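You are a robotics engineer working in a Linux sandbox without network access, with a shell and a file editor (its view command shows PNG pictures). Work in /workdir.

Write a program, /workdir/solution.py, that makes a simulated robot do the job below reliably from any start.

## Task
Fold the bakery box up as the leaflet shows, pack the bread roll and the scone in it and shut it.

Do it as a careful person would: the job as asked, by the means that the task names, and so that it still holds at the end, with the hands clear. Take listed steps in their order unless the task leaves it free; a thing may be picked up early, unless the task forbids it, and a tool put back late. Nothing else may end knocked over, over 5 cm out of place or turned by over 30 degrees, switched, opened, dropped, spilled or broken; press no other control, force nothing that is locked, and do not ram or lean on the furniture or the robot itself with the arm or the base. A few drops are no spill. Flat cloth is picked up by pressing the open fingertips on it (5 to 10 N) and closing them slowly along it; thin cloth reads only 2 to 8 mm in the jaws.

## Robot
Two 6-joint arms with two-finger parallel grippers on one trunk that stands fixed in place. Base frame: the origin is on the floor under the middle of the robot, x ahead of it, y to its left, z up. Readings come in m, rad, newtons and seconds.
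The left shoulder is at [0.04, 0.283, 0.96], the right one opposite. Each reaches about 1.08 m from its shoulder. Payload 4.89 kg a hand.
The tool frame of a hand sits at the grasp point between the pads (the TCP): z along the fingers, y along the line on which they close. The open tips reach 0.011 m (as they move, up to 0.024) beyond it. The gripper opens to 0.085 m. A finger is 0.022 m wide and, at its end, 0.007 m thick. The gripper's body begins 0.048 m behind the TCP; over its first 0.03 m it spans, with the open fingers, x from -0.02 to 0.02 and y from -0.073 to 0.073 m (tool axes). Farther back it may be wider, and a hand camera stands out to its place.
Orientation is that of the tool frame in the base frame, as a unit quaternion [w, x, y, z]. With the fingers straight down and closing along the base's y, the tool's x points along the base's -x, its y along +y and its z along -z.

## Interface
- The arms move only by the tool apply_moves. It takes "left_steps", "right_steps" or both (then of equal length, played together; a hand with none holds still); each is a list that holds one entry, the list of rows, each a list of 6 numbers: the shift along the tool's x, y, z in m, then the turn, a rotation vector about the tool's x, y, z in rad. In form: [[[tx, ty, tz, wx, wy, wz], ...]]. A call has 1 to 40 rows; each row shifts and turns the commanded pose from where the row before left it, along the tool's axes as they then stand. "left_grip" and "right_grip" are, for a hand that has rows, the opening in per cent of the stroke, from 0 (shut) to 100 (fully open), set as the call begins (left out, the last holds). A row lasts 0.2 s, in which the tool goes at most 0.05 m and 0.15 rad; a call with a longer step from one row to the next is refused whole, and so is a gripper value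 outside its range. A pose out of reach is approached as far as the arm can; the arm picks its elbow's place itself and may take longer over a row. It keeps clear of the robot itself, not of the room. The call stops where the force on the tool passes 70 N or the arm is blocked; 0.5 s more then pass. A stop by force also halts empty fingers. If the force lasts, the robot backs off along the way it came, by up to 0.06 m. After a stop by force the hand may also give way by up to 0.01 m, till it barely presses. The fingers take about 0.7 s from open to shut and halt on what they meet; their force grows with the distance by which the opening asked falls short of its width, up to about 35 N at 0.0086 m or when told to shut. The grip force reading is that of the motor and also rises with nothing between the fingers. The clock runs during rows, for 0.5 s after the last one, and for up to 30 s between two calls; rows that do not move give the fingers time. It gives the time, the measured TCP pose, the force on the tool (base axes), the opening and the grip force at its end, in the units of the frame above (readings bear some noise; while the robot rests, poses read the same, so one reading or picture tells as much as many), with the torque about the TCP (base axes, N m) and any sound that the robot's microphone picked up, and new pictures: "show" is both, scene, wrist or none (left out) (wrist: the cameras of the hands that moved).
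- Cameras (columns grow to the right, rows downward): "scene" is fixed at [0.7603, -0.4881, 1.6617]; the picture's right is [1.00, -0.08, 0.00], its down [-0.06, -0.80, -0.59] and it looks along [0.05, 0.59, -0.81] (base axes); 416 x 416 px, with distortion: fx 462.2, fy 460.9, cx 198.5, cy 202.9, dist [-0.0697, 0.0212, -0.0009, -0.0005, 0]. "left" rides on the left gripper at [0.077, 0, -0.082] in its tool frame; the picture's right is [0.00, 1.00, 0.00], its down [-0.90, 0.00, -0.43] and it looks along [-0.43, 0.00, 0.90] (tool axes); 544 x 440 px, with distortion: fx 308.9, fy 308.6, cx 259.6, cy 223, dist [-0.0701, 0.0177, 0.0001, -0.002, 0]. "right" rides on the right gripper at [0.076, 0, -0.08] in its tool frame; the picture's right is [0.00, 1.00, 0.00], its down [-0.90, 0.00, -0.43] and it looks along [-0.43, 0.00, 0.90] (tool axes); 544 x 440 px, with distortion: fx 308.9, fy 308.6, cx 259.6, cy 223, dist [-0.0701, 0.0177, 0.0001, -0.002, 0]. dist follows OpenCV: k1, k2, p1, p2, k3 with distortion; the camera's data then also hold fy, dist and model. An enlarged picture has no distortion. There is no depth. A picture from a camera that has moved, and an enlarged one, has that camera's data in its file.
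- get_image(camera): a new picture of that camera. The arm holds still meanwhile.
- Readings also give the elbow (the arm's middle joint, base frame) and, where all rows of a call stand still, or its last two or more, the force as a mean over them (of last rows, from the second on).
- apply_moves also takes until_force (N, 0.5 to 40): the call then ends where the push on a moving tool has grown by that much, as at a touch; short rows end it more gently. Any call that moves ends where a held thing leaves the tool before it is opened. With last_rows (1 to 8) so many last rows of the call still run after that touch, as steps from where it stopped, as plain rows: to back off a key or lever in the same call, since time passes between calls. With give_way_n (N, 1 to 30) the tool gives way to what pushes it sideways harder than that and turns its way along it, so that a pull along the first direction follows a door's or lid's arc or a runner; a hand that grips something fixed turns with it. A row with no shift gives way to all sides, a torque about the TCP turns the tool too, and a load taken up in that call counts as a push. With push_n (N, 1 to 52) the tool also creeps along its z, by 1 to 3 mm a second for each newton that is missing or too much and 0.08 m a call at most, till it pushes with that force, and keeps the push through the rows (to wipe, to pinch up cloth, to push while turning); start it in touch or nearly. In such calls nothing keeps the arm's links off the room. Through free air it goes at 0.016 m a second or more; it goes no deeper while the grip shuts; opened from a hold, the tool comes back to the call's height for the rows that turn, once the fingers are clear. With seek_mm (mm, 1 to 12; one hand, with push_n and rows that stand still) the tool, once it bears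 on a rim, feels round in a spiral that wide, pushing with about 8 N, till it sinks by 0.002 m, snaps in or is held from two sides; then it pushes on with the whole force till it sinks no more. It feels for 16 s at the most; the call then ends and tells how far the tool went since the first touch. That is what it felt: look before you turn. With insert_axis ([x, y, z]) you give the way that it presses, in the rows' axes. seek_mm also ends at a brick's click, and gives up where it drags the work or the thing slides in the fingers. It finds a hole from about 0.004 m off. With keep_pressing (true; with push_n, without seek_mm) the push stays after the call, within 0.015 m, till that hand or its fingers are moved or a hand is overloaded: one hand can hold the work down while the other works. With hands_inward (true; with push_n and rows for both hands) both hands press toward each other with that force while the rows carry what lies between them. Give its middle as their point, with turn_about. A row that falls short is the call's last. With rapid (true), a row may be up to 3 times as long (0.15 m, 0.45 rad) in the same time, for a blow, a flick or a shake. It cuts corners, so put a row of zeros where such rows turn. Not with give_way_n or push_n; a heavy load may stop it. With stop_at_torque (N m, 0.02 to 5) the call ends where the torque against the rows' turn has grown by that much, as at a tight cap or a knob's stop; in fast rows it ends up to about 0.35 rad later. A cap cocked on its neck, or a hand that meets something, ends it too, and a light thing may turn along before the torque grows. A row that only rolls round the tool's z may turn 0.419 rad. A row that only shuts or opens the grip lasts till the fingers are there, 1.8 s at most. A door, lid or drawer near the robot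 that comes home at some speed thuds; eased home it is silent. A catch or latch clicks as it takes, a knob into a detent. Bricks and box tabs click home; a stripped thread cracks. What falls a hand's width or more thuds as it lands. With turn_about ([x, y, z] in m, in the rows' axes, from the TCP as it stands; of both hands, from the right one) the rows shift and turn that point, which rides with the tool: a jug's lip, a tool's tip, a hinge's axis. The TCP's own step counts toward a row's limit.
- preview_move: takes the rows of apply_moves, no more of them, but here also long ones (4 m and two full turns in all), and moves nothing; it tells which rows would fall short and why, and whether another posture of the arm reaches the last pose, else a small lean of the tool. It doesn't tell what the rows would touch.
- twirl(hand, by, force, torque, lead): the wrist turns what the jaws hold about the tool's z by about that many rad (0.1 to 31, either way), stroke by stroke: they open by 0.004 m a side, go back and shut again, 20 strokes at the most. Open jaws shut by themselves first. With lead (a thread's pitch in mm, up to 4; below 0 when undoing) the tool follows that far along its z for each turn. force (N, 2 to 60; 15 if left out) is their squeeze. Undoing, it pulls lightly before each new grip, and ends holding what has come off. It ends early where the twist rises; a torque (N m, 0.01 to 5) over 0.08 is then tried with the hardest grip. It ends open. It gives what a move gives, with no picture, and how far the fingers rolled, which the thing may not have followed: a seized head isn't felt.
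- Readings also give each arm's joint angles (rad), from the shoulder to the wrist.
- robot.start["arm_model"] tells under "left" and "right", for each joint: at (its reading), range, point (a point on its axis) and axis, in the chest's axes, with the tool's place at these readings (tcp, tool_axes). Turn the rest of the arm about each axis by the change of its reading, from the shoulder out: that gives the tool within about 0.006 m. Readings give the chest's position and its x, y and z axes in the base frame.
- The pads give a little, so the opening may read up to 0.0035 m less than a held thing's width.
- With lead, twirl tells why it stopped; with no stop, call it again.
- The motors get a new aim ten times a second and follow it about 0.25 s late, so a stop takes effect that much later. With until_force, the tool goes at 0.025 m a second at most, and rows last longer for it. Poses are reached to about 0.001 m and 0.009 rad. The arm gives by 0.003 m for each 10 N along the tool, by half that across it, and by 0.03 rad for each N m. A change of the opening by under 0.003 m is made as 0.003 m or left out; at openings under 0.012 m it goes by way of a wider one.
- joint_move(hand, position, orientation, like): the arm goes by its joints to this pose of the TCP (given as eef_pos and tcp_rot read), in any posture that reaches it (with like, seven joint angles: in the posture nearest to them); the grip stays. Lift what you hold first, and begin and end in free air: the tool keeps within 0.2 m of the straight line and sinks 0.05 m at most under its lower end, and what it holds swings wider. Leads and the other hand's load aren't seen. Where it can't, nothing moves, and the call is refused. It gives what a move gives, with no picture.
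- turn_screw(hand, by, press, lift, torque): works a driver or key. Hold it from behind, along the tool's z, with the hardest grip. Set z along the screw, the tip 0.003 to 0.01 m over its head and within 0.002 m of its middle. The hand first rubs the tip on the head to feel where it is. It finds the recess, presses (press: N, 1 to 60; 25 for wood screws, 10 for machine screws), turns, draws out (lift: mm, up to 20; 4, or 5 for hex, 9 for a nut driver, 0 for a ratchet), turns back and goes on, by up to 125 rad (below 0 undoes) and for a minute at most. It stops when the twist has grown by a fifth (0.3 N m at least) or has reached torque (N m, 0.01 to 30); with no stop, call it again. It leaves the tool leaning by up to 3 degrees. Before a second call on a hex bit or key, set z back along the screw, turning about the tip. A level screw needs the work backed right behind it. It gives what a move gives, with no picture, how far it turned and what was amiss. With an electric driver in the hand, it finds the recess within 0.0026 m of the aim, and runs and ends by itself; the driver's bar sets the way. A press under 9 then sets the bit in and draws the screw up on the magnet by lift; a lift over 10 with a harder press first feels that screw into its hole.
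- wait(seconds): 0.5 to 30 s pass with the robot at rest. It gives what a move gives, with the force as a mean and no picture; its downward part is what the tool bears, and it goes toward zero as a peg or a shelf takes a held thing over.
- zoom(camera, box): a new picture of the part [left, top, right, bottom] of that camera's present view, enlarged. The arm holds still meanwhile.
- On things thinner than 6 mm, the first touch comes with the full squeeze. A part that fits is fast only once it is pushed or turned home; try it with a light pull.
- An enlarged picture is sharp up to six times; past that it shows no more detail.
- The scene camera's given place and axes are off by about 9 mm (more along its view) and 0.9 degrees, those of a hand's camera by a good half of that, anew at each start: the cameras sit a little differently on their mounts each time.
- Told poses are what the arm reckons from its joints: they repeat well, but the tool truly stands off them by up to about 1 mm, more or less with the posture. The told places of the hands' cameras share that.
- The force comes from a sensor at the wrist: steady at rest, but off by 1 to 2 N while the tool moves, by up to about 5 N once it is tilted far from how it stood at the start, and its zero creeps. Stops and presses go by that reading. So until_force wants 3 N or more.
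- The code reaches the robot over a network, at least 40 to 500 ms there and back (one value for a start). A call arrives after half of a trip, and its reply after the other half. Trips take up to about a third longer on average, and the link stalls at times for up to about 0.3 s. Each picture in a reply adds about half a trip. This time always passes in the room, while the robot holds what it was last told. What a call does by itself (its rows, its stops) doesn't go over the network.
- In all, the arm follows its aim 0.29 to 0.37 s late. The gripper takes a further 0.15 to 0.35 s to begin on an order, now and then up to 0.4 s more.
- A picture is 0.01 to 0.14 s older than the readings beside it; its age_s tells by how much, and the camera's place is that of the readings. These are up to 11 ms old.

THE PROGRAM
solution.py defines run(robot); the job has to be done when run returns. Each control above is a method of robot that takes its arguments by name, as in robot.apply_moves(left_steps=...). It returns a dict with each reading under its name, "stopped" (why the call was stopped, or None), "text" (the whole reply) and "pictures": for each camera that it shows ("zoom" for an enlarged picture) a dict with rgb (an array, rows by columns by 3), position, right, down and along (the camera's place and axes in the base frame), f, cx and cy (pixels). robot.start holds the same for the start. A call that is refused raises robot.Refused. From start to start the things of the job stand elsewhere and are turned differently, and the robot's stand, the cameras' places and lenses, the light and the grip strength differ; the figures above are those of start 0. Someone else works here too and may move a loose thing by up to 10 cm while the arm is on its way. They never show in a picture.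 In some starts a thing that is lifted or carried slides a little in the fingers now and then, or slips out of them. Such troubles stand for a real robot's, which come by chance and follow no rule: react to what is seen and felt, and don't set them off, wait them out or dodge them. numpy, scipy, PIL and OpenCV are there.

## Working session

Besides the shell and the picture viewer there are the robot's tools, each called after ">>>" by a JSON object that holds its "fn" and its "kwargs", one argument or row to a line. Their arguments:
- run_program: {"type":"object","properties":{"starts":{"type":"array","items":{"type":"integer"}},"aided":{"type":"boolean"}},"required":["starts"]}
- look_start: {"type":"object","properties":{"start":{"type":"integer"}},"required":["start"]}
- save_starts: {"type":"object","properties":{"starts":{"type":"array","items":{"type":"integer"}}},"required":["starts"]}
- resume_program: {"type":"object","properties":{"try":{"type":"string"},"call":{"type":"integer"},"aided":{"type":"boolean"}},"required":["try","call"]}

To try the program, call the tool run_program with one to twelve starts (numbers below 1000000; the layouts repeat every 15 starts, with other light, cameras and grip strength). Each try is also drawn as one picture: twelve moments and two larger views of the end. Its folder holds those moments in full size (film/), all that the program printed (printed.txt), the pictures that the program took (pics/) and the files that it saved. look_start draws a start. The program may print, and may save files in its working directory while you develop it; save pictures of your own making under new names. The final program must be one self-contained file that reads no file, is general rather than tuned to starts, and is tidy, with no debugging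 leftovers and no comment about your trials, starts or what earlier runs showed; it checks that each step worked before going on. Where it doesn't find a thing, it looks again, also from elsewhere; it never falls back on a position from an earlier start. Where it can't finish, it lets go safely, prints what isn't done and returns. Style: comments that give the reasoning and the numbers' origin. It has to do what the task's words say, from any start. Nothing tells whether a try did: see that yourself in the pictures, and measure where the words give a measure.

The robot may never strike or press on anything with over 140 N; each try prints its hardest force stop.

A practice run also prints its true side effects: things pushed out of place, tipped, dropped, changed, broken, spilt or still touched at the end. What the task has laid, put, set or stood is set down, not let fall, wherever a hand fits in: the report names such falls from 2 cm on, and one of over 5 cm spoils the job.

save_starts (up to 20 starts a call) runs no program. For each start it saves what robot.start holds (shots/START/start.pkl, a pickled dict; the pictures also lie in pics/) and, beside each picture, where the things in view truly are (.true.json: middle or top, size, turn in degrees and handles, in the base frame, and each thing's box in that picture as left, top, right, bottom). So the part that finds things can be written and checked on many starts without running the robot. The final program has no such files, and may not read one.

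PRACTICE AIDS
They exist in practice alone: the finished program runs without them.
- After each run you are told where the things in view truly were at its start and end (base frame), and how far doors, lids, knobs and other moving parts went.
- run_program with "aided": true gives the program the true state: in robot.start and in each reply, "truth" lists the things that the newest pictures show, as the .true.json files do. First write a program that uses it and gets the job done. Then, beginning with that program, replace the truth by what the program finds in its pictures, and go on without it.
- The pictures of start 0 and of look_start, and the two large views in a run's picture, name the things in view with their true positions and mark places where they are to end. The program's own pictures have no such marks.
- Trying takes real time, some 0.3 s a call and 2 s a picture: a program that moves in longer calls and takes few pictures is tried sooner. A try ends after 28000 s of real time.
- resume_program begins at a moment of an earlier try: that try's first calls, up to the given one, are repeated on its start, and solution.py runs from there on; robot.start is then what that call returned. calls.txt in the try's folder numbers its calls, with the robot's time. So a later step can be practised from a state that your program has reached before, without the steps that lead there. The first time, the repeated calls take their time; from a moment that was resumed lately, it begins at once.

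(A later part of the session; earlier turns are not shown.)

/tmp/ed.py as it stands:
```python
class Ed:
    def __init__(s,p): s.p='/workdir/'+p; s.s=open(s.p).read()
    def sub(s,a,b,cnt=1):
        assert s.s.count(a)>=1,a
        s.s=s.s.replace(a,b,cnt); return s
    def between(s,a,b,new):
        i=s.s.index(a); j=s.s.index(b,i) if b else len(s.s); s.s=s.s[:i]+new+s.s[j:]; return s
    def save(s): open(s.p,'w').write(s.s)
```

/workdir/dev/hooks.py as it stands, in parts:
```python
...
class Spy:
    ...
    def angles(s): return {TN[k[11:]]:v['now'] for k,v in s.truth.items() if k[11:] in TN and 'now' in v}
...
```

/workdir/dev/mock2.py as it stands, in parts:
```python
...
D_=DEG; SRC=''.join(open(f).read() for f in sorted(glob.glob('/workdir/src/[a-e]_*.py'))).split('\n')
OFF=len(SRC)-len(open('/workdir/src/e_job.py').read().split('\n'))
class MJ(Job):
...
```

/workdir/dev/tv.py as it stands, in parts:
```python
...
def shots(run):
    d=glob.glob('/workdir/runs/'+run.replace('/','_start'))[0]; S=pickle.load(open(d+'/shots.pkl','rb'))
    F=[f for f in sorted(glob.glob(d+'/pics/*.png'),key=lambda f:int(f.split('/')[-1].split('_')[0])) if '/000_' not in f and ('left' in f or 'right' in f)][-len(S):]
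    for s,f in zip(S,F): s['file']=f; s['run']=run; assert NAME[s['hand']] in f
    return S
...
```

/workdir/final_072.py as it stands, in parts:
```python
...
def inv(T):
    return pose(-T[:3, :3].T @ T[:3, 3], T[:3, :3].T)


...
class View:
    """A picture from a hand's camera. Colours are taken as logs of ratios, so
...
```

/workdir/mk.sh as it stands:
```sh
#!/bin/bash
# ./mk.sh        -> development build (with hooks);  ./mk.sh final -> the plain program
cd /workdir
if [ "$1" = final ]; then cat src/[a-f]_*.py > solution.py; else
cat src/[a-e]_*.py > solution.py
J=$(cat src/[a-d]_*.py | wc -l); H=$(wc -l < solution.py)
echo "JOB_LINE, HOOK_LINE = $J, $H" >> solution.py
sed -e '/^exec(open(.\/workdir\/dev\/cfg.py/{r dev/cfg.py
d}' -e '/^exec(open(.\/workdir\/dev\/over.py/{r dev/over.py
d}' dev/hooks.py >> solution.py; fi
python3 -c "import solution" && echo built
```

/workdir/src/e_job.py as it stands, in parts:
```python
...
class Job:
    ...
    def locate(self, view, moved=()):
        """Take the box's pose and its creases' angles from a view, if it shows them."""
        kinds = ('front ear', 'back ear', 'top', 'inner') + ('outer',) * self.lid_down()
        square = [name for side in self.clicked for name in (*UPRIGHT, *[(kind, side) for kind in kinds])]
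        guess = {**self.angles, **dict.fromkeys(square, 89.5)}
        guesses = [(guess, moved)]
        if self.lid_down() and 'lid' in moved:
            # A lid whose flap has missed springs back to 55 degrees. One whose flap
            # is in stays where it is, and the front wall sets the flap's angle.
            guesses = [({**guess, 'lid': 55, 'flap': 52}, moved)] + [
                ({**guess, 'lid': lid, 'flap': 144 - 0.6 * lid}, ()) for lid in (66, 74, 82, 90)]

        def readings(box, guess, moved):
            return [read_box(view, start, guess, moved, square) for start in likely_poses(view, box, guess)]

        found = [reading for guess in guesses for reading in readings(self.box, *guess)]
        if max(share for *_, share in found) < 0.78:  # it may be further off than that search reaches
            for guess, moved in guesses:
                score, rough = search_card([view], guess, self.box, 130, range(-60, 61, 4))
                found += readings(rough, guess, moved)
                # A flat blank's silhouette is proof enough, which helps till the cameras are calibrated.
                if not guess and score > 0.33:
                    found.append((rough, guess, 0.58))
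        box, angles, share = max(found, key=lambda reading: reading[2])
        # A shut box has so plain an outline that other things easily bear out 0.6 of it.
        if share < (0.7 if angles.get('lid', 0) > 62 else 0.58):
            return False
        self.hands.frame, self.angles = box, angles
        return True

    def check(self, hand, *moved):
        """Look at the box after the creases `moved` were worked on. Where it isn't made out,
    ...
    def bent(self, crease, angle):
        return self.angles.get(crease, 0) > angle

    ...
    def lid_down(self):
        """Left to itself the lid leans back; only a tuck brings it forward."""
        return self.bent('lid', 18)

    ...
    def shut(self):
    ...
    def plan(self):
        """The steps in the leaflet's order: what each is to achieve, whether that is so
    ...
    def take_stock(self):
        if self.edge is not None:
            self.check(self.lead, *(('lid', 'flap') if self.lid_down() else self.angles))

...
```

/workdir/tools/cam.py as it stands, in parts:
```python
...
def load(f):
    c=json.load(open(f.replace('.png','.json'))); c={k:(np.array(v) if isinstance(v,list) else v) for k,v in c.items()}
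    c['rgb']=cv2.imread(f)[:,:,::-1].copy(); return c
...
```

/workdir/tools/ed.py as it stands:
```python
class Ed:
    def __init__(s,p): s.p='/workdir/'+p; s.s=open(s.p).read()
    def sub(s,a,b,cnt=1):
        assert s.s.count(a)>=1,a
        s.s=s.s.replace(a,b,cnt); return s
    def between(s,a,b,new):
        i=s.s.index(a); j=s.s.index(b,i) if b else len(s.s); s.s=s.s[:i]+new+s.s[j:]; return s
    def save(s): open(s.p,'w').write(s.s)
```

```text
Trouble at "fold the front wall up": can't multiply sequence by non-int of type 'numpy.bool'
Trouble at "fold the front wall up": can't multiply sequence by non-int of type 'numpy.bool'
Not done: fold the front wall up; fold the right ears in; fold the left ears in; lock the left side wall; lock the right side wall; slide the box back onto the table; pack one pastry; pack the other pastry; fold the lid's right wing in; fold the lid's left wing in; fold the tuck flap in; shut the lid.

start 216: the program ran to its end; ended at 294 s after 132 calls; force stops 0; side effects: none; picture: runs/072_start216/film.png
truly, at the start (base frame, m): bakery box middle [0.688, -0.063, 0.741], turned -89.0 degrees; bread roll middle [0.7, -0.312, 0.769], turned -24.0 degrees; bakery box inside top [0.692, -0.063, 0.742], turned -89.0 degrees; scone middle [0.788, -0.351, 0.769], turned -24.0 degrees; bakery box left front ear middle [0.609, 0.035, 0.741], turned to -0.0 degrees (shut 90.0, open 0.0); bakery box left inner wall middle [0.684, 0.102, 0.741], turned to 0.0 degrees (shut 90.0, open 0.0); bakery box left wall top middle [0.685, 0.074, 0.741], turned to 0.0 degrees (shut 90.0, open 0.0); bakery box left outer wall middle [0.686, 0.045, 0.741], turned to -0.0 degrees (shut 90.0, open 0.0); bakery box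 front wall middle [0.611, -0.065, 0.741], turned to 0.0 degrees (shut 90.0, open 0.0); bakery box left back ear middle [0.762, 0.039, 0.741], turned to 0.0 degrees (shut 90.0, open 0.0); bakery box right front ear middle [0.614, -0.166, 0.741], turned to -0.0 degrees (shut 90.0, open 0.0); bakery box right inner wall middle [0.692, -0.229, 0.741], turned to -0.1 degrees (shut 90.0, open 0.0); bakery box back wall middle [0.766, -0.061, 0.741], turned to -0.0 degrees (shut 90.0, open 0.0); bakery box right wall top middle [0.692, -0.201, 0.741], turned to -0.1 degrees (shut 90.0, open 0.0); cooling board middle [0.744, -0.331, 0.746], turned -114.0 degrees; bakery box right outer wall middle [0.691, -0.171, 0.741], turned to 0.1 degrees (shut 90.0, open 0.0)
truly, at the end (base frame, m): bakery box middle [0.574, -0.019, 0.741], turned -91.0 degrees; bread roll middle [0.7, -0.312, 0.768], turned -24.0 degrees; bakery box inside top [0.578, -0.019, 0.742], turned -91.0 degrees; scone middle [0.788, -0.351, 0.768], turned -24.0 degrees; bakery box tuck flap middle [0.681, -0.02, 0.908], turned to 0.0 degrees (shut 90.0, open 0.0); bakery box lid middle [0.652, -0.019, 0.84], turned to -16.0 degrees (shut 90.0, open 0.0); bakery box right lid wing middle [0.651, -0.112, 0.842], turned to 0.1 degrees (shut 90.0, open 0.0); bakery box left lid wing middle [0.653, 0.073, 0.842], turned to 1.4 degrees (shut 90.0, open 0.0); bakery box back wall middle [0.628, -0.019, 0.768], turned to 82.5 degrees (shut 90.0, open 0.0); bakery box front wall middle [0.521, -0.018, 0.768], turned to 86.4 degrees (shut 90.0, open 0.0); bakery box right back ear middle [0.629, -0.12, 0.766], turned to -6.0 degrees (shut 90.0, open 0.0); bakery box left back ear middle [0.632, 0.081, 0.766],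 turned to -6.0 degrees (shut 90.0, open 0.0); bakery box right front ear middle [0.52, -0.119, 0.766], turned to -0.9 degrees (shut 90.0, open 0.0); bakery box left front ear middle [0.522, 0.082, 0.766], turned to -0.9 degrees (shut 90.0, open 0.0); bakery box right outer wall middle [0.573, -0.127, 0.741], turned to 0.1 degrees (shut 90.0, open 0.0); bakery box left outer wall middle [0.575, 0.089, 0.741], turned to 0.0 degrees (shut 90.0, open 0.0)
truly, parts that move: bakery box left front ear turns from 90 (shut) to 0 (open) degrees: -0 at the start, -14.8 to -0 on the way, -0.9 at the end; bakery box left inner wall turns from 90 (shut) to 0 (open) degrees: 0 at the start, 0 to 0 on the way, -0 at the end; bakery box left wall top turns from 90 (shut) to 0 (open) degrees: 0 at the start, 0 to 0 on the way, 0 at the end; bakery box left outer wall turns from 90 (shut) to 0 (open) degrees: -0 at the start, -0 to 0.1 on the way, 0 at the end; bakery box front wall turns from 90 (shut) to 0 (open) degrees: 0 at the start, 0 to 145.1 on the way, 86.4 at the end; bakery box left back ear turns from 90 (shut) to 0 (open) degrees: 0 at the start, -17.4 to 0 on the way, -6 at the end; bakery box right front ear turns from 90 (shut) to 0 (open) degrees: -0 at the start, -14.8 to 0.1 on the way, -0.9 at the end; bakery box right inner wall turns from 90 (shut) to 0 (open) degrees: -0.1 at the start, -0.1 to -0 on the way, -0 at the end
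Trouble at "fold the front wall up": can't multiply sequence by non-int of type 'numpy.bool'
Trouble at "fold the front wall up": can't multiply sequence by non-int of type 'numpy.bool'
Trouble at "fold the front wall up": can't multiply sequence by non-int of type 'numpy.bool'
Not done: fold the front wall up; fold the right ears in; fold the left ears in; lock the left side wall; lock the right side wall; slide the box back onto the table; pack one pastry; pack the other pastry; fold the lid's right wing in; fold the lid's left wing in; fold the tuck flap in; shut the lid.

start 217: the program ran to its end; ended at 307 s after 121 calls; force stops 0; side effects: none; picture: runs/072_start217/film.png
truly, at the start (base frame, m): bakery box middle [0.755, 0.079, 0.741], turned -86.0 degrees; bread roll middle [0.792, -0.356, 0.768], turned 179.0 degrees; bakery box inside top [0.759, 0.079, 0.742], turned -86.0 degrees; scone middle [0.696, -0.355, 0.768], turned 179.0 degrees; bakery box left front ear middle [0.671, 0.173, 0.741], turned to -0.0 degrees (shut 90.0, open 0.0); bakery box front wall middle [0.677, 0.073, 0.741], turned to 0.0 degrees (shut 90.0, open 0.0); cooling board middle [0.744, -0.356, 0.745], turned 89.0 degrees; bakery box right front ear middle [0.686, -0.027, 0.741], turned to -0.0 degrees (shut 90.0, open 0.0); bakery box left outer wall middle [0.746, 0.187, 0.741], turned to -0.0 degrees (shut 90.0, open 0.0); bakery box left wall top middle [0.744, 0.216, 0.741], turned to -0.0 degrees (shut 90.0, open 0.0); bakery box left inner wall middle [0.742, 0.244, 0.741], turned to -0.0 degrees (shut 90.0, open 0.0); bakery box right outer wall middle [0.763, -0.029, 0.741], turned to -0.0 degrees (shut 90.0, open 0.0); bakery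 box right wall top middle [0.765, -0.058, 0.741], turned to -0.0 degrees (shut 90.0, open 0.0); bakery box left back ear middle [0.823, 0.185, 0.741], turned to 0.0 degrees (shut 90.0, open 0.0); bakery box back wall middle [0.833, 0.085, 0.741], turned to -0.0 degrees (shut 90.0, open 0.0); bakery box right inner wall middle [0.767, -0.086, 0.741], turned to -0.0 degrees (shut 90.0, open 0.0)
truly, at the end (base frame, m): bakery box middle [0.622, 0.037, 0.741], turned -90.0 degrees; bread roll middle [0.792, -0.356, 0.768], turned 179.0 degrees; bakery box inside top [0.626, 0.037, 0.742], turned -90.0 degrees; scone middle [0.696, -0.355, 0.768], turned 179.0 degrees; bakery box tuck flap middle [0.731, 0.037, 0.907], turned to 0.0 degrees (shut 90.0, open 0.0); bakery box lid middle [0.701, 0.037, 0.84], turned to -16.5 degrees (shut 90.0, open 0.0); bakery box right lid wing middle [0.702, -0.055, 0.841], turned to 0.0 degrees (shut 90.0, open 0.0); bakery box left lid wing middle [0.701, 0.129, 0.841], turned to 1.4 degrees (shut 90.0, open 0.0); bakery box back wall middle [0.676, 0.037, 0.768], turned to 82.1 degrees (shut 90.0, open 0.0); bakery box front wall middle [0.569, 0.036, 0.768], turned to 86.4 degrees (shut 90.0, open 0.0); bakery box right back ear middle [0.679, -0.063, 0.766], turned to -5.8 degrees (shut 90.0, open 0.0); bakery box left back ear middle [0.678, 0.137, 0.766], turned to -5.8 degrees (shut 90.0, open 0.0); bakery box right front ear middle [0.569, -0.064, 0.766], turned to -0.8 degrees (shut 90.0, open 0.0); bakery box left front ear middle [0.568, 0.137, 0.766], turned to -0.8 degrees (shut 90.0, open 0.0); bakery box right outer wall middle [0.622, -0.071, 0.741], turned to 0.1 degrees (shut 90.0, open 0.0); bakery box left outer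 wall middle [0.621, 0.145, 0.741], turned to 0.0 degrees (shut 90.0, open 0.0)
truly, parts that move: bakery box left front ear turns from 90 (shut) to 0 (open) degrees: -0 at the start, -14.6 to 0.1 on the way, -0.8 at the end; bakery box front wall turns from 90 (shut) to 0 (open) degrees: 0 at the start, -0.8 to 144.9 on the way, 86.4 at the end; bakery box right front ear turns from 90 (shut) to 0 (open) degrees: -0 at the start, -14.6 to 0.1 on the way, -0.8 at the end; bakery box left outer wall turns from 90 (shut) to 0 (open) degrees: -0 at the start, -0 to -0 on the way, 0 at the end; bakery box left wall top turns from 90 (shut) to 0 (open) degrees: -0 at the start, -0 to -0 on the way, -0 at the end; bakery box left inner wall turns from 90 (shut) to 0 (open) degrees: -0 at the start, -0 to -0 on the way, -0 at the end; bakery box right outer wall turns from 90 (shut) to 0 (open) degrees: -0 at the start, -0 to 0.1 on the way, 0.1 at the end; bakery box right wall top turns from 90 (shut) to 0 (open) degrees: -0 at the start, -0 to -0 on the way, 0 at the end
Trouble at "fold the front wall up": can't multiply sequence by non-int of type 'numpy.bool'
Trouble at "fold the front wall up": can't multiply sequence by non-int of type 'numpy.bool'
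Trouble at "fold the front wall up": can't multiply sequence by non-int of type 'numpy.bool'
Not done: fold the front wall up; fold the right ears in; fold the left ears in; lock the left side wall; lock the right side wall; slide the box back onto the table; pack one pastry; pack the other pastry; fold the lid's right wing in; fold the lid's left wing in; fold the tuck flap in; shut the lid.

start 219: the program ran to its end; ended at 294 s after 120 calls; force stops 0; side effects: none; picture: runs/072_start219/film.png
truly, at the start (base frame, m): bakery box middle [0.795, -0.09, 0.741], turned -74.0 degrees; bread roll middle [0.902, -0.337, 0.768], turned -68.0 degrees; bakery box inside top [0.799, -0.089, 0.742], turned -74.0 degrees; scone middle [0.937, -0.426, 0.768], turned -68.0 degrees; bakery box left front ear middle [0.694, -0.015, 0.741], turned to -0.0 degrees (shut 90.0, open 0.0); bakery box left inner wall middle [0.749, 0.069, 0.741], turned to -0.0 degrees (shut 90.0, open 0.0); bakery box left wall top middle [0.757, 0.042, 0.741], turned to -0.0 degrees (shut 90.0, open 0.0); bakery box left outer wall middle [0.765, 0.014, 0.741], turned to -0.0 degrees (shut 90.0, open 0.0); bakery box front wall middle [0.721, -0.112, 0.741], turned to 0.0 degrees (shut 90.0, open 0.0); bakery box left back ear middle [0.84, 0.028, 0.741], turned to 0.0 degrees (shut 90.0, open 0.0); bakery box right front ear middle [0.75, -0.208, 0.741], turned to -0.0 degrees (shut 90.0, open 0.0); door middle [0.1, -0.672, 0.999], turned to 0.0 degrees (shut 0.0, open 100.0)
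truly, at the end (base frame, m): bakery box middle [0.671, -0.086, 0.741], turned -90.0 degrees; bread roll middle [0.902, -0.337, 0.768], turned -68.0 degrees; bakery box inside top [0.675, -0.086, 0.742], turned -90.0 degrees; scone middle [0.937, -0.426, 0.768], turned -68.0 degrees; bakery box tuck flap middle [0.78, -0.087, 0.907], turned to 0.0 degrees (shut 90.0, open 0.0); bakery box lid middle [0.75, -0.086, 0.84], turned to -16.3 degrees (shut 90.0, open 0.0); bakery box right lid wing middle [0.75, -0.179, 0.841], turned to 0.0 degrees (shut 90.0, open 0.0); bakery box left lid wing middle [0.751, 0.006, 0.842], turned to 1.4 degrees (shut 90.0, open 0.0); bakery box back wall middle [0.726, -0.086, 0.768], turned to 82.2 degrees (shut 90.0, open 0.0); bakery box front wall middle [0.619, -0.085, 0.768], turned to 86.5 degrees (shut 90.0, open 0.0); bakery box right back ear middle [0.727, -0.187, 0.766], turned to -6.4 degrees (shut 90.0, open 0.0); bakery box left back ear middle [0.729, 0.014, 0.766], turned to -6.4 degrees (shut 90.0, open 0.0); bakery box right front ear middle [0.616, -0.186, 0.766], turned to -5.6 degrees (shut 90.0, open 0.0); bakery box left front ear middle [0.617, 0.015, 0.766], turned to -5.6 degrees (shut 90.0, open 0.0); bakery box right outer wall middle [0.67, -0.194, 0.741], turned to 0.0 degrees (shut 90.0, open 0.0); bakery box left outer wall middle [0.672, 0.022, 0.741], turned to 0.0 degrees (shut 90.0, open 0.0)
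truly, parts that move: bakery box left front ear turns from 90 (shut) to 0 (open) degrees: -0 at the start, -17 to -0 on the way, -5.6 at the end; bakery box left inner wall turns from 90 (shut) to 0 (open) degrees: -0 at the start, -0 to -0 on the way, -0 at the end; bakery box left wall top turns from 90 (shut) to 0 (open) degrees: -0 at the start, -0 to -0 on the way, -0 at the end; bakery box left outer wall turns from 90 (shut) to 0 (open) degrees: -0 at the start, -0 to 0.1 on the way, 0 at the end; bakery box front wall turns from 90 (shut) to 0 (open) degrees: 0 at the start, -0.3 to 145.3 on the way, 86.5 at the end; bakery box left back ear turns from 90 (shut) to 0 (open) degrees: 0 at the start, -17.5 to 0.1 on the way, -6.4 at the end; bakery box right front ear turns from 90 (shut) to 0 (open) degrees: -0 at the start, -17 to 0.1 on the way, -5.6 at the end; door turns from 0 (shut) to 100 (open) degrees: 0 at the start, 0 to 0 on the way, 0 at the end
Trouble at "fold the front wall up": can't multiply sequence by non-int of type 'numpy.bool'
Trouble at "fold the front wall up": can't multiply sequence by non-int of type 'numpy.bool'
Trouble at "fold the front wall up": can't multiply sequence by non-int of type 'numpy.bool'
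Not done: fold the front wall up; fold the right ears in; fold the left ears in; lock the left side wall; lock the right side wall; slide the box back onto the table; pack one pastry; pack the other pastry; fold the lid's right wing in; fold the lid's left wing in; fold the tuck flap in; shut the lid.

start 220: the program ran to its end; ended at 268 s after 120 calls; force stops 0; side effects: none; picture: runs/072_start220/film.png
truly, at the start (base frame, m): bakery box middle [0.539, 0.015, 0.741], turned -83.0 degrees; bread roll middle [0.648, -0.312, 0.768], turned 1.0 degrees; bakery box inside top [0.543, 0.016, 0.742], turned -83.0 degrees; scone middle [0.744, -0.31, 0.768], turned 1.0 degrees; bakery box left outer wall middle [0.527, 0.123, 0.741], turned to -0.0 degrees (shut 90.0, open 0.0); bakery box left wall top middle [0.524, 0.152, 0.741], turned to -0.0 degrees (shut 90.0, open 0.0); bakery box left inner wall middle [0.52, 0.18, 0.741], turned to -0.0 degrees (shut 90.0, open 0.0); bakery box left back ear middle [0.604, 0.124, 0.741], turned to 0.0 degrees (shut 90.0, open 0.0); bakery box left front ear middle [0.452, 0.107, 0.741], turned to -0.0 degrees (shut 90.0, open 0.0); bakery box back wall middle [0.617, 0.024, 0.741], turned to -0.0 degrees (shut 90.0, open 0.0); bakery box left lid wing middle [0.684, 0.125, 0.741], turned to 0.0 degrees (shut 90.0, open 0.0); bakery box front wall middle [0.462, 0.007, 0.741], turned to 0.0 degrees (shut 90.0, open 0.0); bakery box lid middle [0.693, 0.033, 0.741], turned to -0.0 degrees (shut 90.0, open 0.0); bakery box right inner wall middle [0.558, -0.149, 0.741], turned to -0.0 degrees (shut 90.0, open 0.0); bakery box right back ear middle [0.627, -0.076, 0.741], turned to 0.0 degrees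 (shut 90.0, open 0.0); bakery box right outer wall middle [0.552, -0.092, 0.741], turned to -0.0 degrees (shut 90.0, open 0.0)
truly, at the end (base frame, m): bakery box middle [0.421, 0.017, 0.741], turned -91.0 degrees; bread roll middle [0.648, -0.312, 0.768], turned 1.0 degrees; bakery box inside top [0.425, 0.017, 0.742], turned -91.0 degrees; scone middle [0.744, -0.31, 0.768], turned 1.0 degrees; bakery box tuck flap middle [0.53, 0.016, 0.907], turned to 0.0 degrees (shut 90.0, open 0.0); bakery box lid middle [0.499, 0.016, 0.84], turned to -17.3 degrees (shut 90.0, open 0.0); bakery box right lid wing middle [0.499, -0.076, 0.841], turned to 0.0 degrees (shut 90.0, open 0.0); bakery box left lid wing middle [0.501, 0.108, 0.842], turned to 1.4 degrees (shut 90.0, open 0.0); bakery box back wall middle [0.475, 0.016, 0.768], turned to 82.9 degrees (shut 90.0, open 0.0); bakery box front wall middle [0.369, 0.018, 0.768], turned to 87.0 degrees (shut 90.0, open 0.0); bakery box right back ear middle [0.477, -0.084, 0.766], turned to -8.1 degrees (shut 90.0, open 0.0); bakery box left back ear middle [0.48, 0.117, 0.766], turned to -8.1 degrees (shut 90.0, open 0.0); bakery box right front ear middle [0.365, -0.083, 0.766], turned to -7.8 degrees (shut 90.0, open 0.0); bakery box left front ear middle [0.367, 0.118, 0.766], turned to -7.8 degrees (shut 90.0, open 0.0); bakery box right outer wall middle [0.42, -0.091, 0.741], turned to 0.0 degrees (shut 90.0, open 0.0); bakery box left outer wall middle [0.422, 0.125, 0.741], turned to 0.0 degrees (shut 90.0, open 0.0)
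truly, parts that move: bakery box left outer wall turns from 90 (shut) to 0 (open) degrees: -0 at the start, -0 to 0.1 on the way, 0 at the end; bakery box left wall top turns from 90 (shut) to 0 (open) degrees: -0 at the start, -0 to -0 on the way, 0 at the end; bakery box left inner wall turns from 90 (shut) to 0 (open) degrees: -0 at the start, -0 to -0 on the way, 0 at the end; bakery box left back ear turns from 90 (shut) to 0 (open) degrees: 0 at the start, -19.8 to 0.1 on the way, -8.1 at the end; bakery box left front ear turns from 90 (shut) to 0 (open) degrees: -0 at the start, -19.4 to -0 on the way, -7.8 at the end; bakery box back wall turns from 90 (shut) to 0 (open) degrees: -0 at the start, -0.6 to 146.2 on the way, 82.9 at the end; bakery box left lid wing turns from 90 (shut) to 0 (open) degrees: 0 at the start, 0 to 1.6 on the way, 1.4 at the end; bakery box front wall turns from 90 (shut) to 0 (open) degrees: 0 at the start, -0.7 to 146 on the way, 87 at the end
Trouble at "fold the front wall up": can't multiply sequence by non-int of type 'numpy.bool'
Trouble at "fold the front wall up": can't multiply sequence by non-int of type 'numpy.bool'
Trouble at "fold the front wall up": can't multiply sequence by non-int of type 'numpy.bool'
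Not done: fold the front wall up; fold the right ears in; fold the left ears in; lock the left side wall; lock the right side wall; slide the box back onto the table; pack one pastry; pack the other pastry; fold the lid's right wing in; fold the lid's left wing in; fold the tuck flap in; shut the lid.

start 221: the program ran to its end; ended at 283 s after 120 calls; force stops 0; side effects: none; picture: runs/072_start221/film.png
truly, at the start (base frame, m): bakery box middle [0.594, -0.034, 0.741], turned -137.0 degrees; bread roll middle [0.596, -0.325, 0.768], turned -38.0 degrees; bakery box inside top [0.597, -0.036, 0.742], turned -137.0 degrees; scone middle [0.672, -0.384, 0.768], turned -38.0 degrees; bakery box front wall middle [0.541, 0.024, 0.741], turned to 0.0 degrees (shut 90.0, open 0.0); bakery box left front ear middle [0.616, 0.091, 0.741], turned to -0.0 degrees (shut 90.0, open 0.0); cooling board middle [0.634, -0.355, 0.745], turned -128.0 degrees; bakery box left outer wall middle [0.673, 0.04, 0.741], turned to -0.0 degrees (shut 90.0, open 0.0); bakery box left wall top middle [0.695, 0.059, 0.741], turned to -0.0 degrees (shut 90.0, open 0.0); bakery box right front ear middle [0.468, -0.045, 0.741], turned to -0.0 degrees (shut 90.0, open 0.0); bakery box left inner wall middle [0.716, 0.079, 0.741], turned to -0.0 degrees (shut 90.0, open 0.0); bakery box right outer wall middle [0.514, -0.107, 0.741], turned to -0.0 degrees (shut 90.0, open 0.0); bakery box left back ear middle [0.72, -0.022, 0.741], turned to 0.0 degrees (shut 90.0, open 0.0); bakery box back wall middle [0.647, -0.091, 0.741], turned to -0.0 degrees (shut 90.0, open 0.0); bakery box right lid wing middle [0.632, -0.211, 0.741], turned to 0.0 degrees (shut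 90.0, open 0.0); bakery box right wall top middle [0.493, -0.127, 0.741], turned to -0.0 degrees (shut 90.0, open 0.0)
truly, at the end (base frame, m): bakery box middle [0.421, 0.003, 0.741], turned -91.0 degrees; bread roll middle [0.596, -0.325, 0.768], turned -38.0 degrees; bakery box inside top [0.425, 0.003, 0.742], turned -91.0 degrees; scone middle [0.672, -0.384, 0.768], turned -38.0 degrees; bakery box tuck flap middle [0.529, 0.002, 0.907], turned to 0.0 degrees (shut 90.0, open 0.0); bakery box lid middle [0.499, 0.002, 0.84], turned to -17.7 degrees (shut 90.0, open 0.0); bakery box right lid wing middle [0.498, -0.09, 0.842], turned to 0.0 degrees (shut 90.0, open 0.0); bakery box left lid wing middle [0.5, 0.094, 0.842], turned to 1.4 degrees (shut 90.0, open 0.0); bakery box back wall middle [0.475, 0.002, 0.768], turned to 83.7 degrees (shut 90.0, open 0.0); bakery box front wall middle [0.369, 0.003, 0.768], turned to 86.9 degrees (shut 90.0, open 0.0); bakery box right back ear middle [0.478, -0.098, 0.766], turned to -9.8 degrees (shut 90.0, open 0.0); bakery box left back ear middle [0.48, 0.102, 0.766], turned to -9.8 degrees (shut 90.0, open 0.0); bakery box right front ear middle [0.365, -0.097, 0.766], turned to -7.3 degrees (shut 90.0, open 0.0); bakery box left front ear middle [0.367, 0.104, 0.766], turned to -7.3 degrees (shut 90.0, open 0.0); bakery box right outer wall middle [0.42, -0.105, 0.741], turned to 0.1 degrees (shut 90.0, open 0.0); bakery box left outer wall middle [0.422, 0.111, 0.741], turned to 0.0 degrees (shut 90.0, open 0.0)
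truly, parts that move: bakery box front wall turns from 90 (shut) to 0 (open) degrees: 0 at the start, 0 to 145.8 on the way, 86.9 at the end; bakery box left front ear turns from 90 (shut) to 0 (open) degrees: -0 at the start, -18.6 to 0.2 on the way, -7.3 at the end; bakery box left outer wall turns from 90 (shut) to 0 (open) degrees: -0 at the start, -0 to 0.1 on the way, 0 at the end; bakery box left wall top turns from 90 (shut) to 0 (open) degrees: -0 at the start, -0 to -0 on the way, 0 at the end; bakery box right front ear turns from 90 (shut) to 0 (open) degrees: -0 at the start, -18.6 to -0 on the way, -7.3 at the end; bakery box left inner wall turns from 90 (shut) to 0 (open) degrees: -0 at the start, -0 to -0 on the way, -0 at the end; bakery box right outer wall turns from 90 (shut) to 0 (open) degrees: -0 at the start, -0 to 0.1 on the way, 0.1 at the end; bakery box left back ear turns from 90 (shut) to 0 (open) degrees: 0 at the start, -22.5 to 0.1 on the way, -9.8 at the end
Trouble at "fold the front wall up": can't multiply sequence by non-int of type 'numpy.bool'
Trouble at "fold the front wall up": can't multiply sequence by non-int of type 'numpy.bool'
Trouble at "fold the front wall up": can't multiply sequence by non-int of type 'numpy.bool'
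Not done: fold the front wall up; fold the right ears in; fold the left ears in; lock the left side wall; lock the right side wall; slide the box back onto the table; pack one pastry; pack the other pastry; fold the lid's right wing in; fold the lid's left wing in; fold the tuck flap in; shut the lid.

start 222: the program ran to its end; ended at 285 s after 120 calls; force stops 0; side effects: none; picture: runs/072_start222/film.png
truly, at the start (base frame, m): bakery box middle [0.569, -0.028, 0.741], turned -72.0 degrees; bread roll middle [0.693, -0.409, 0.768], turned 99.0 degrees; bakery box inside top [0.573, -0.027, 0.742], turned -72.0 degrees; scone middle [0.679, -0.315, 0.768], turned 99.0 degrees; bakery box left outer wall middle [0.535, 0.074, 0.741], turned to -0.0 degrees (shut 90.0, open 0.0); bakery box left wall top middle [0.526, 0.102, 0.741], turned to -0.0 degrees (shut 90.0, open 0.0); bakery box left back ear middle [0.61, 0.091, 0.741], turned to 0.0 degrees (shut 90.0, open 0.0); bakery box left inner wall middle [0.517, 0.129, 0.741], turned to -0.0 degrees (shut 90.0, open 0.0); bakery box left front ear middle [0.465, 0.043, 0.741], turned to -0.0 degrees (shut 90.0, open 0.0); bakery box back wall middle [0.643, -0.004, 0.741], turned to -0.0 degrees (shut 90.0, open 0.0); bakery box front wall middle [0.495, -0.053, 0.741], turned to 0.0 degrees (shut 90.0, open 0.0); bakery box left lid wing middle [0.688, 0.109, 0.741], turned to 0.0 degrees (shut 90.0, open 0.0); bakery box lid middle [0.716, 0.02, 0.741], turned to -0.0 degrees (shut 90.0, open 0.0); bakery box right front ear middle [0.528, -0.148, 0.741], turned to -0.0 degrees (shut 90.0, open 0.0); bakery box right inner wall middle [0.621, -0.186, 0.741], turned to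 -0.0 degrees (shut 90.0, open 0.0); cooling board middle [0.686, -0.362, 0.745], turned 9.0 degrees
truly, at the end (base frame, m): bakery box middle [0.422, 0.018, 0.741], turned -91.0 degrees; bakery box inside top [0.426, 0.018, 0.742], turned -91.0 degrees; scone middle [0.679, -0.315, 0.768], turned 99.0 degrees; bakery box tuck flap middle [0.531, 0.016, 0.907], turned to 0.0 degrees (shut 90.0, open 0.0); bakery box lid middle [0.5, 0.017, 0.84], turned to -17.7 degrees (shut 90.0, open 0.0); bakery box right lid wing middle [0.499, -0.076, 0.841], turned to 0.0 degrees (shut 90.0, open 0.0); bakery box left lid wing middle [0.502, 0.109, 0.842], turned to 1.4 degrees (shut 90.0, open 0.0); bakery box back wall middle [0.476, 0.017, 0.768], turned to 83.3 degrees (shut 90.0, open 0.0); bakery box front wall middle [0.37, 0.019, 0.768], turned to 86.7 degrees (shut 90.0, open 0.0); bakery box right back ear middle [0.478, -0.083, 0.766], turned to -9.2 degrees (shut 90.0, open 0.0); bakery box left back ear middle [0.482, 0.117, 0.766], turned to -9.2 degrees (shut 90.0, open 0.0); bakery box right front ear middle [0.366, -0.081, 0.766], turned to -6.5 degrees (shut 90.0, open 0.0); bakery box left front ear middle [0.369, 0.12, 0.766], turned to -6.5 degrees (shut 90.0, open 0.0); bakery box right outer wall middle [0.42, -0.09, 0.741], turned to 0.0 degrees (shut 90.0, open 0.0); bakery box left outer wall middle [0.424, 0.126, 0.741], turned to 0.0 degrees (shut 90.0, open 0.0); bakery box right wall top middle [0.42, -0.119, 0.741], turned to 0.0 degrees (shut 90.0, open 0.0)
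truly, parts that move: bakery box left outer wall turns from 90 (shut) to 0 (open) degrees: -0 at the start, -0 to 0.1 on the way, 0 at the end; bakery box left wall top turns from 90 (shut) to 0 (open) degrees: -0 at the start, -0 to -0 on the way, 0 at the end; bakery box left back ear turns from 90 (shut) to 0 (open) degrees: 0 at the start, -21.7 to 0.1 on the way, -9.2 at the end; bakery box left inner wall turns from 90 (shut) to 0 (open) degrees: -0 at the start, -0 to -0 on the way, -0 at the end; bakery box left front ear turns from 90 (shut) to 0 (open) degrees: -0 at the start, -17.6 to -0 on the way, -6.5 at the end; bakery box back wall turns from 90 (shut) to 0 (open) degrees: -0 at the start, -0.5 to 146.8 on the way, 83.3 at the end; bakery box front wall turns from 90 (shut) to 0 (open) degrees: 0 at the start, -0.6 to 145.5 on the way, 86.7 at the end; bakery box left lid wing turns from 90 (shut) to 0 (open) degrees: 0 at the start, 0 to 1.4 on the way, 1.4 at the end
Trouble at "fold the front wall up": can't multiply sequence by non-int of type 'numpy.bool'
Trouble at "fold the front wall up": can't multiply sequence by non-int of type 'numpy.bool'
Trouble at "fold the front wall up": can't multiply sequence by non-int of type 'numpy.bool'
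Not done: fold the front wall up; fold the right ears in; fold the left ears in; lock the left side wall; lock the right side wall; slide the box back onto the table; pack one pastry; pack the other pastry; fold the lid's right wing in; fold the lid's left wing in; fold the tuck flap in; shut the lid.

start 223: the program ran to its end; ended at 265 s after 123 calls; force stops 0; side effects: none; picture: runs/072_start223/film.png
truly, at the start (base frame, m): bakery box middle [0.684, -0.024, 0.741], turned -93.0 degrees; bread roll middle [0.73, -0.375, 0.768], turned 70.0 degrees; bakery box inside top [0.688, -0.024, 0.742], turned -93.0 degrees; scone middle [0.762, -0.284, 0.768], turned 70.0 degrees; bakery box left inner wall middle [0.693, 0.142, 0.741], turned to -0.0 degrees (shut 90.0, open 0.0); cooling board middle [0.746, -0.33, 0.745], turned -20.0 degrees; bakery box left wall top middle [0.692, 0.113, 0.741], turned to -0.0 degrees (shut 90.0, open 0.0); bakery box left outer wall middle [0.69, 0.084, 0.741], turned to -0.0 degrees (shut 90.0, open 0.0); bakery box left front ear middle [0.613, 0.081, 0.741], turned to -0.0 degrees (shut 90.0, open 0.0); bakery box left back ear middle [0.766, 0.072, 0.741], turned to 0.0 degrees (shut 90.0, open 0.0); bakery box right inner wall middle [0.674, -0.189, 0.741], turned to -0.0 degrees (shut 90.0, open 0.0); bakery box left lid wing middle [0.845, 0.06, 0.741], turned to 0.0 degrees (shut 90.0, open 0.0); bakery box right wall top middle [0.676, -0.161, 0.741], turned to -0.0 degrees (shut 90.0, open 0.0); bakery box front wall middle [0.606, -0.019, 0.741], turned to 0.0 degrees (shut 90.0, open 0.0); bakery box back wall middle [0.762, -0.028, 0.741], turned to -0.0 degrees (shut 90.0,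 open 0.0); bakery box right outer wall middle [0.677, -0.131, 0.741], turned to -0.0 degrees (shut 90.0, open 0.0)
truly, at the end (base frame, m): bakery box middle [0.523, 0.036, 0.741], turned -90.0 degrees; bread roll middle [0.73, -0.375, 0.768], turned 70.0 degrees; bakery box inside top [0.527, 0.036, 0.742], turned -90.0 degrees; scone middle [0.762, -0.284, 0.768], turned 70.0 degrees; bakery box tuck flap middle [0.632, 0.037, 0.907], turned to 0.0 degrees (shut 90.0, open 0.0); bakery box lid middle [0.602, 0.037, 0.84], turned to -15.9 degrees (shut 90.0, open 0.0); bakery box left lid wing middle [0.601, 0.129, 0.841], turned to 1.4 degrees (shut 90.0, open 0.0); bakery box right lid wing middle [0.603, -0.056, 0.841], turned to 0.0 degrees (shut 90.0, open 0.0); bakery box back wall middle [0.578, 0.036, 0.768], turned to 81.9 degrees (shut 90.0, open 0.0); bakery box front wall middle [0.47, 0.036, 0.768], turned to 86.7 degrees (shut 90.0, open 0.0); bakery box right back ear middle [0.579, -0.064, 0.766], turned to -1.1 degrees (shut 90.0, open 0.0); bakery box left back ear middle [0.577, 0.137, 0.766], turned to -1.1 degrees (shut 90.0, open 0.0); bakery box right front ear middle [0.469, -0.065, 0.766], turned to -6.4 degrees (shut 90.0, open 0.0); bakery box left front ear middle [0.467, 0.136, 0.766], turned to -6.4 degrees (shut 90.0, open 0.0); bakery box right outer wall middle [0.524, -0.072, 0.741], turned to 0.1 degrees (shut 90.0, open 0.0); bakery box left outer wall middle [0.522, 0.144, 0.741], turned to 0.0 degrees (shut 90.0, open 0.0)
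truly, parts that move: bakery box left inner wall turns from 90 (shut) to 0 (open) degrees: -0 at the start, -0 to -0 on the way, -0 at the end; bakery box left wall top turns from 90 (shut) to 0 (open) degrees: -0 at the start, -0 to -0 on the way, -0 at the end; bakery box left outer wall turns from 90 (shut) to 0 (open) degrees: -0 at the start, -0 to 0.2 on the way, 0 at the end; bakery box left front ear turns from 90 (shut) to 0 (open) degrees: -0 at the start, -17.7 to -0 on the way, -6.4 at the end; bakery box left back ear turns from 90 (shut) to 0 (open) degrees: 0 at the start, -14.2 to 0.1 on the way, -1.1 at the end; bakery box right inner wall turns from 90 (shut) to 0 (open) degrees: -0 at the start, -0 to -0 on the way, -0 at the end; bakery box left lid wing turns from 90 (shut) to 0 (open) degrees: 0 at the start, 0 to 1.4 on the way, 1.4 at the end; bakery box right wall top turns from 90 (shut) to 0 (open) degrees: -0 at the start, -0 to -0 on the way, 0 at the end
Trouble at "fold the front wall up": can't multiply sequence by non-int of type 'numpy.bool'
Trouble at "fold the front wall up": can't multiply sequence by non-int of type 'numpy.bool'
Trouble at "fold the front wall up": can't multiply sequence by non-int of type 'numpy.bool'
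Not done: fold the front wall up; fold the right ears in; fold the left ears in; lock the left side wall; lock the right side wall; slide the box back onto the table; pack one pastry; pack the other pastry; fold the lid's right wing in; fold the lid's left wing in; fold the tuck flap in; shut the lid.
```

```bash
cd /workdir && python3 - <<'E'
import sys; sys.path.insert(0,'tools')
from ed import Ed
e=Ed('src/e_job.py')
e.sub("kinds = ('front ear', 'back ear', 'top', 'inner') + ('outer',) * self.lid_down()","kinds = ['front ear', 'back ear', 'top', 'inner'] + (['outer'] if self.lid_down() else [])")
e.save()
E
./mk.sh final; rm final_072.py; ls dev tools; cat > /tmp/v6.py <<'E'
# replay check()/shut()/take_stock()/plan() of the final build on recorded pictures and states
import sys,glob,json,pickle,numpy as np,cv2
sys.path.insert(0,'/workdir'); import solution as s
class R: start=pickle.load(open('/workdir/shots/14/start.pkl','rb'))
def view(p,mount):
    cam=json.load(open(p.replace('.png','.json'))); cam['rgb']=cv2.imread(p)[:,:,::-1].copy(); return s.View(cam,85,mount)
for d in sys.argv[1:]:
    S=pickle.load(open(d+'/shots.pkl','rb')); pics=sorted(glob.glob(d+'/pics/*.png'))[-len(S):]
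    for sh,p in zip(S,pics):
        if 'check' not in sh['stack']: continue
        J=s.Job(R); J.hands.frame=sh['box']; J.angles={k:np.float64(v) for k,v in sh['angles'].items()}; J.edge=sh['edge']
        J.clicked={h for h in s.NAME if J.bent(('outer',h),78)}; calls=[]
        J.look_at_box=lambda *a:(calls.append(a),view(p,sh['mount']))[1]
        by=sh['stack'][sh['stack'].index('check')+1]
        if by in('shut','take_stock'): J.take_stock()
        else: J.check(sh['hand'],*[k for k in ('lid',) if k in J.angles])
        e=s.inv(sh['true_box'])@J.box
        print(p[-22:],by,len(calls),calls[0][1:],'err %.1f %.1f'%tuple(e[:2,3]),'lid %.0f/%.0f'%(J.angles.get('lid',0),sh['true_angles']['lid']),sum(bool(x[1]) for x in J.plan()),flush=True)
E
(OMP_NUM_THREADS=1 python3 /tmp/v6.py runs/067_start180 > /tmp/a.txt 2>&1 &  OMP_NUM_THREADS=1 python3 /tmp/v6.py runs/071_start166 > /tmp/b.txt 2>&1; wait); cat /tmp/a.txt /tmp/b.txt
```

```text
built
dev:
cfg.py
chk.py
e1.py
e2.py
e3.py
e4.py
e5.py
e6.py
e7.py
geo.py
hooks.py
lib.py
main.py
mock.py
mock2.py
ops.py
over.py
restate.py
rt.py
sitescan.py
state.pkl
tv.py

tools:
cam.py
chroma.py
ed.py
edge0.py
lay.py
mont.py
rectall.py
tr.py
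t180/pics/042_left.png bring_to 1 () err 1.4 3.7 lid 0/-0 0
180/pics/081_right.png bring_to 1 () err 0.7 -0.2 lid 0/-0 0
180/pics/094_right.png bring_to 1 () err 0.3 0.0 lid 0/-0 0
180/pics/128_right.png back_wall 1 () err 0.4 -0.4 lid -18/-16 1
t180/pics/149_left.png front_wall 1 () err 0.2 -0.1 lid -18/-16 2
180/pics/183_right.png fold_ears 1 () err 0.3 -0.0 lid -20/-16 3
t180/pics/211_left.png fold_ears 1 () err 0.4 0.3 lid -18/-16 4
t180/pics/263_left.png fold_side 1 () err -0.0 0.0 lid -18/-16 5
180/pics/293_right.png fold_side 1 () err 0.7 0.0 lid -16/-16 7
180/pics/304_right.png bring_to 1 () err 0.6 -0.6 lid -16/-16 7
180/pics/349_right.png pack 1 () err 0.8 -0.5 lid -15/-16 7
180/pics/388_right.png pack 1 () err 0.3 -0.3 lid -16/-16 7
180/pics/407_right.png fold_wing 1 () err 1.4 -0.3 lid -2/-3 8
t180/pics/427_left.png fold_wing 1 () err 0.0 1.6 lid -1/-3 9
t180/pics/448_left.png fold_flap 1 () err -0.4 1.3 lid -7/-8 10
t180/pics/473_left.png shut 1 (340, 70, (55, 45, 35)) err 0.3 -0.3 lid 85/91 10
166/pics/495_right.png reopen 1 () err -1.0 4.8 lid -2/-5 10
166/pics/521_right.png take_stock 2 (340, 70, (55, 45, 35)) err -2.1 -1.5 lid 18/17 10
t166/pics/528_left.png take_stock 2 (340, 70, (55, 45, 35)) err -4.9 1.3 lid 19/17 10
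166/pics/545_right.png reopen 1 () err -1.5 0.5 lid -4/-5 10
166/pics/570_right.png take_stock 2 (340, 70, (55, 45, 35)) err 0.5 -2.6 lid 25/23 10
t166/pics/577_left.png take_stock 2 (340, 70, (55, 45, 35)) err -4.8 0.6 lid 26/23 10
166/pics/595_right.png reopen 1 () err -0.8 -0.1 lid -4/-5 10
166/pics/620_right.png take_stock 2 (340, 70, (55, 45, 35)) err -1.9 -1.9 lid 69/67 10
t166/pics/627_left.png take_stock 2 (340, 70, (55, 45, 35)) err -4.2 1.0 lid 69/67 10
166/pics/640_right.png shut 1 (340, 70, (55, 45, 35)) err -1.1 -2.3 lid 90/91 10
t166/pics/647_left.png shut 1 (340, 70, (55, 45, 35)) err -5.2 0.5 lid 92/91 10
```

```bash
cd /workdir && cp solution.py final_073.py; tail -12 solution.py
```

```text
            left = to_do()
        return [what for what, _ in left]


def run(robot):
    job = Job(robot)
    left = job.work()
    if left:
        job.retreat()
        print('Not done: ' + '; '.join(left) + '.')
    else:
        print('The box is folded, packed and shut.')
```

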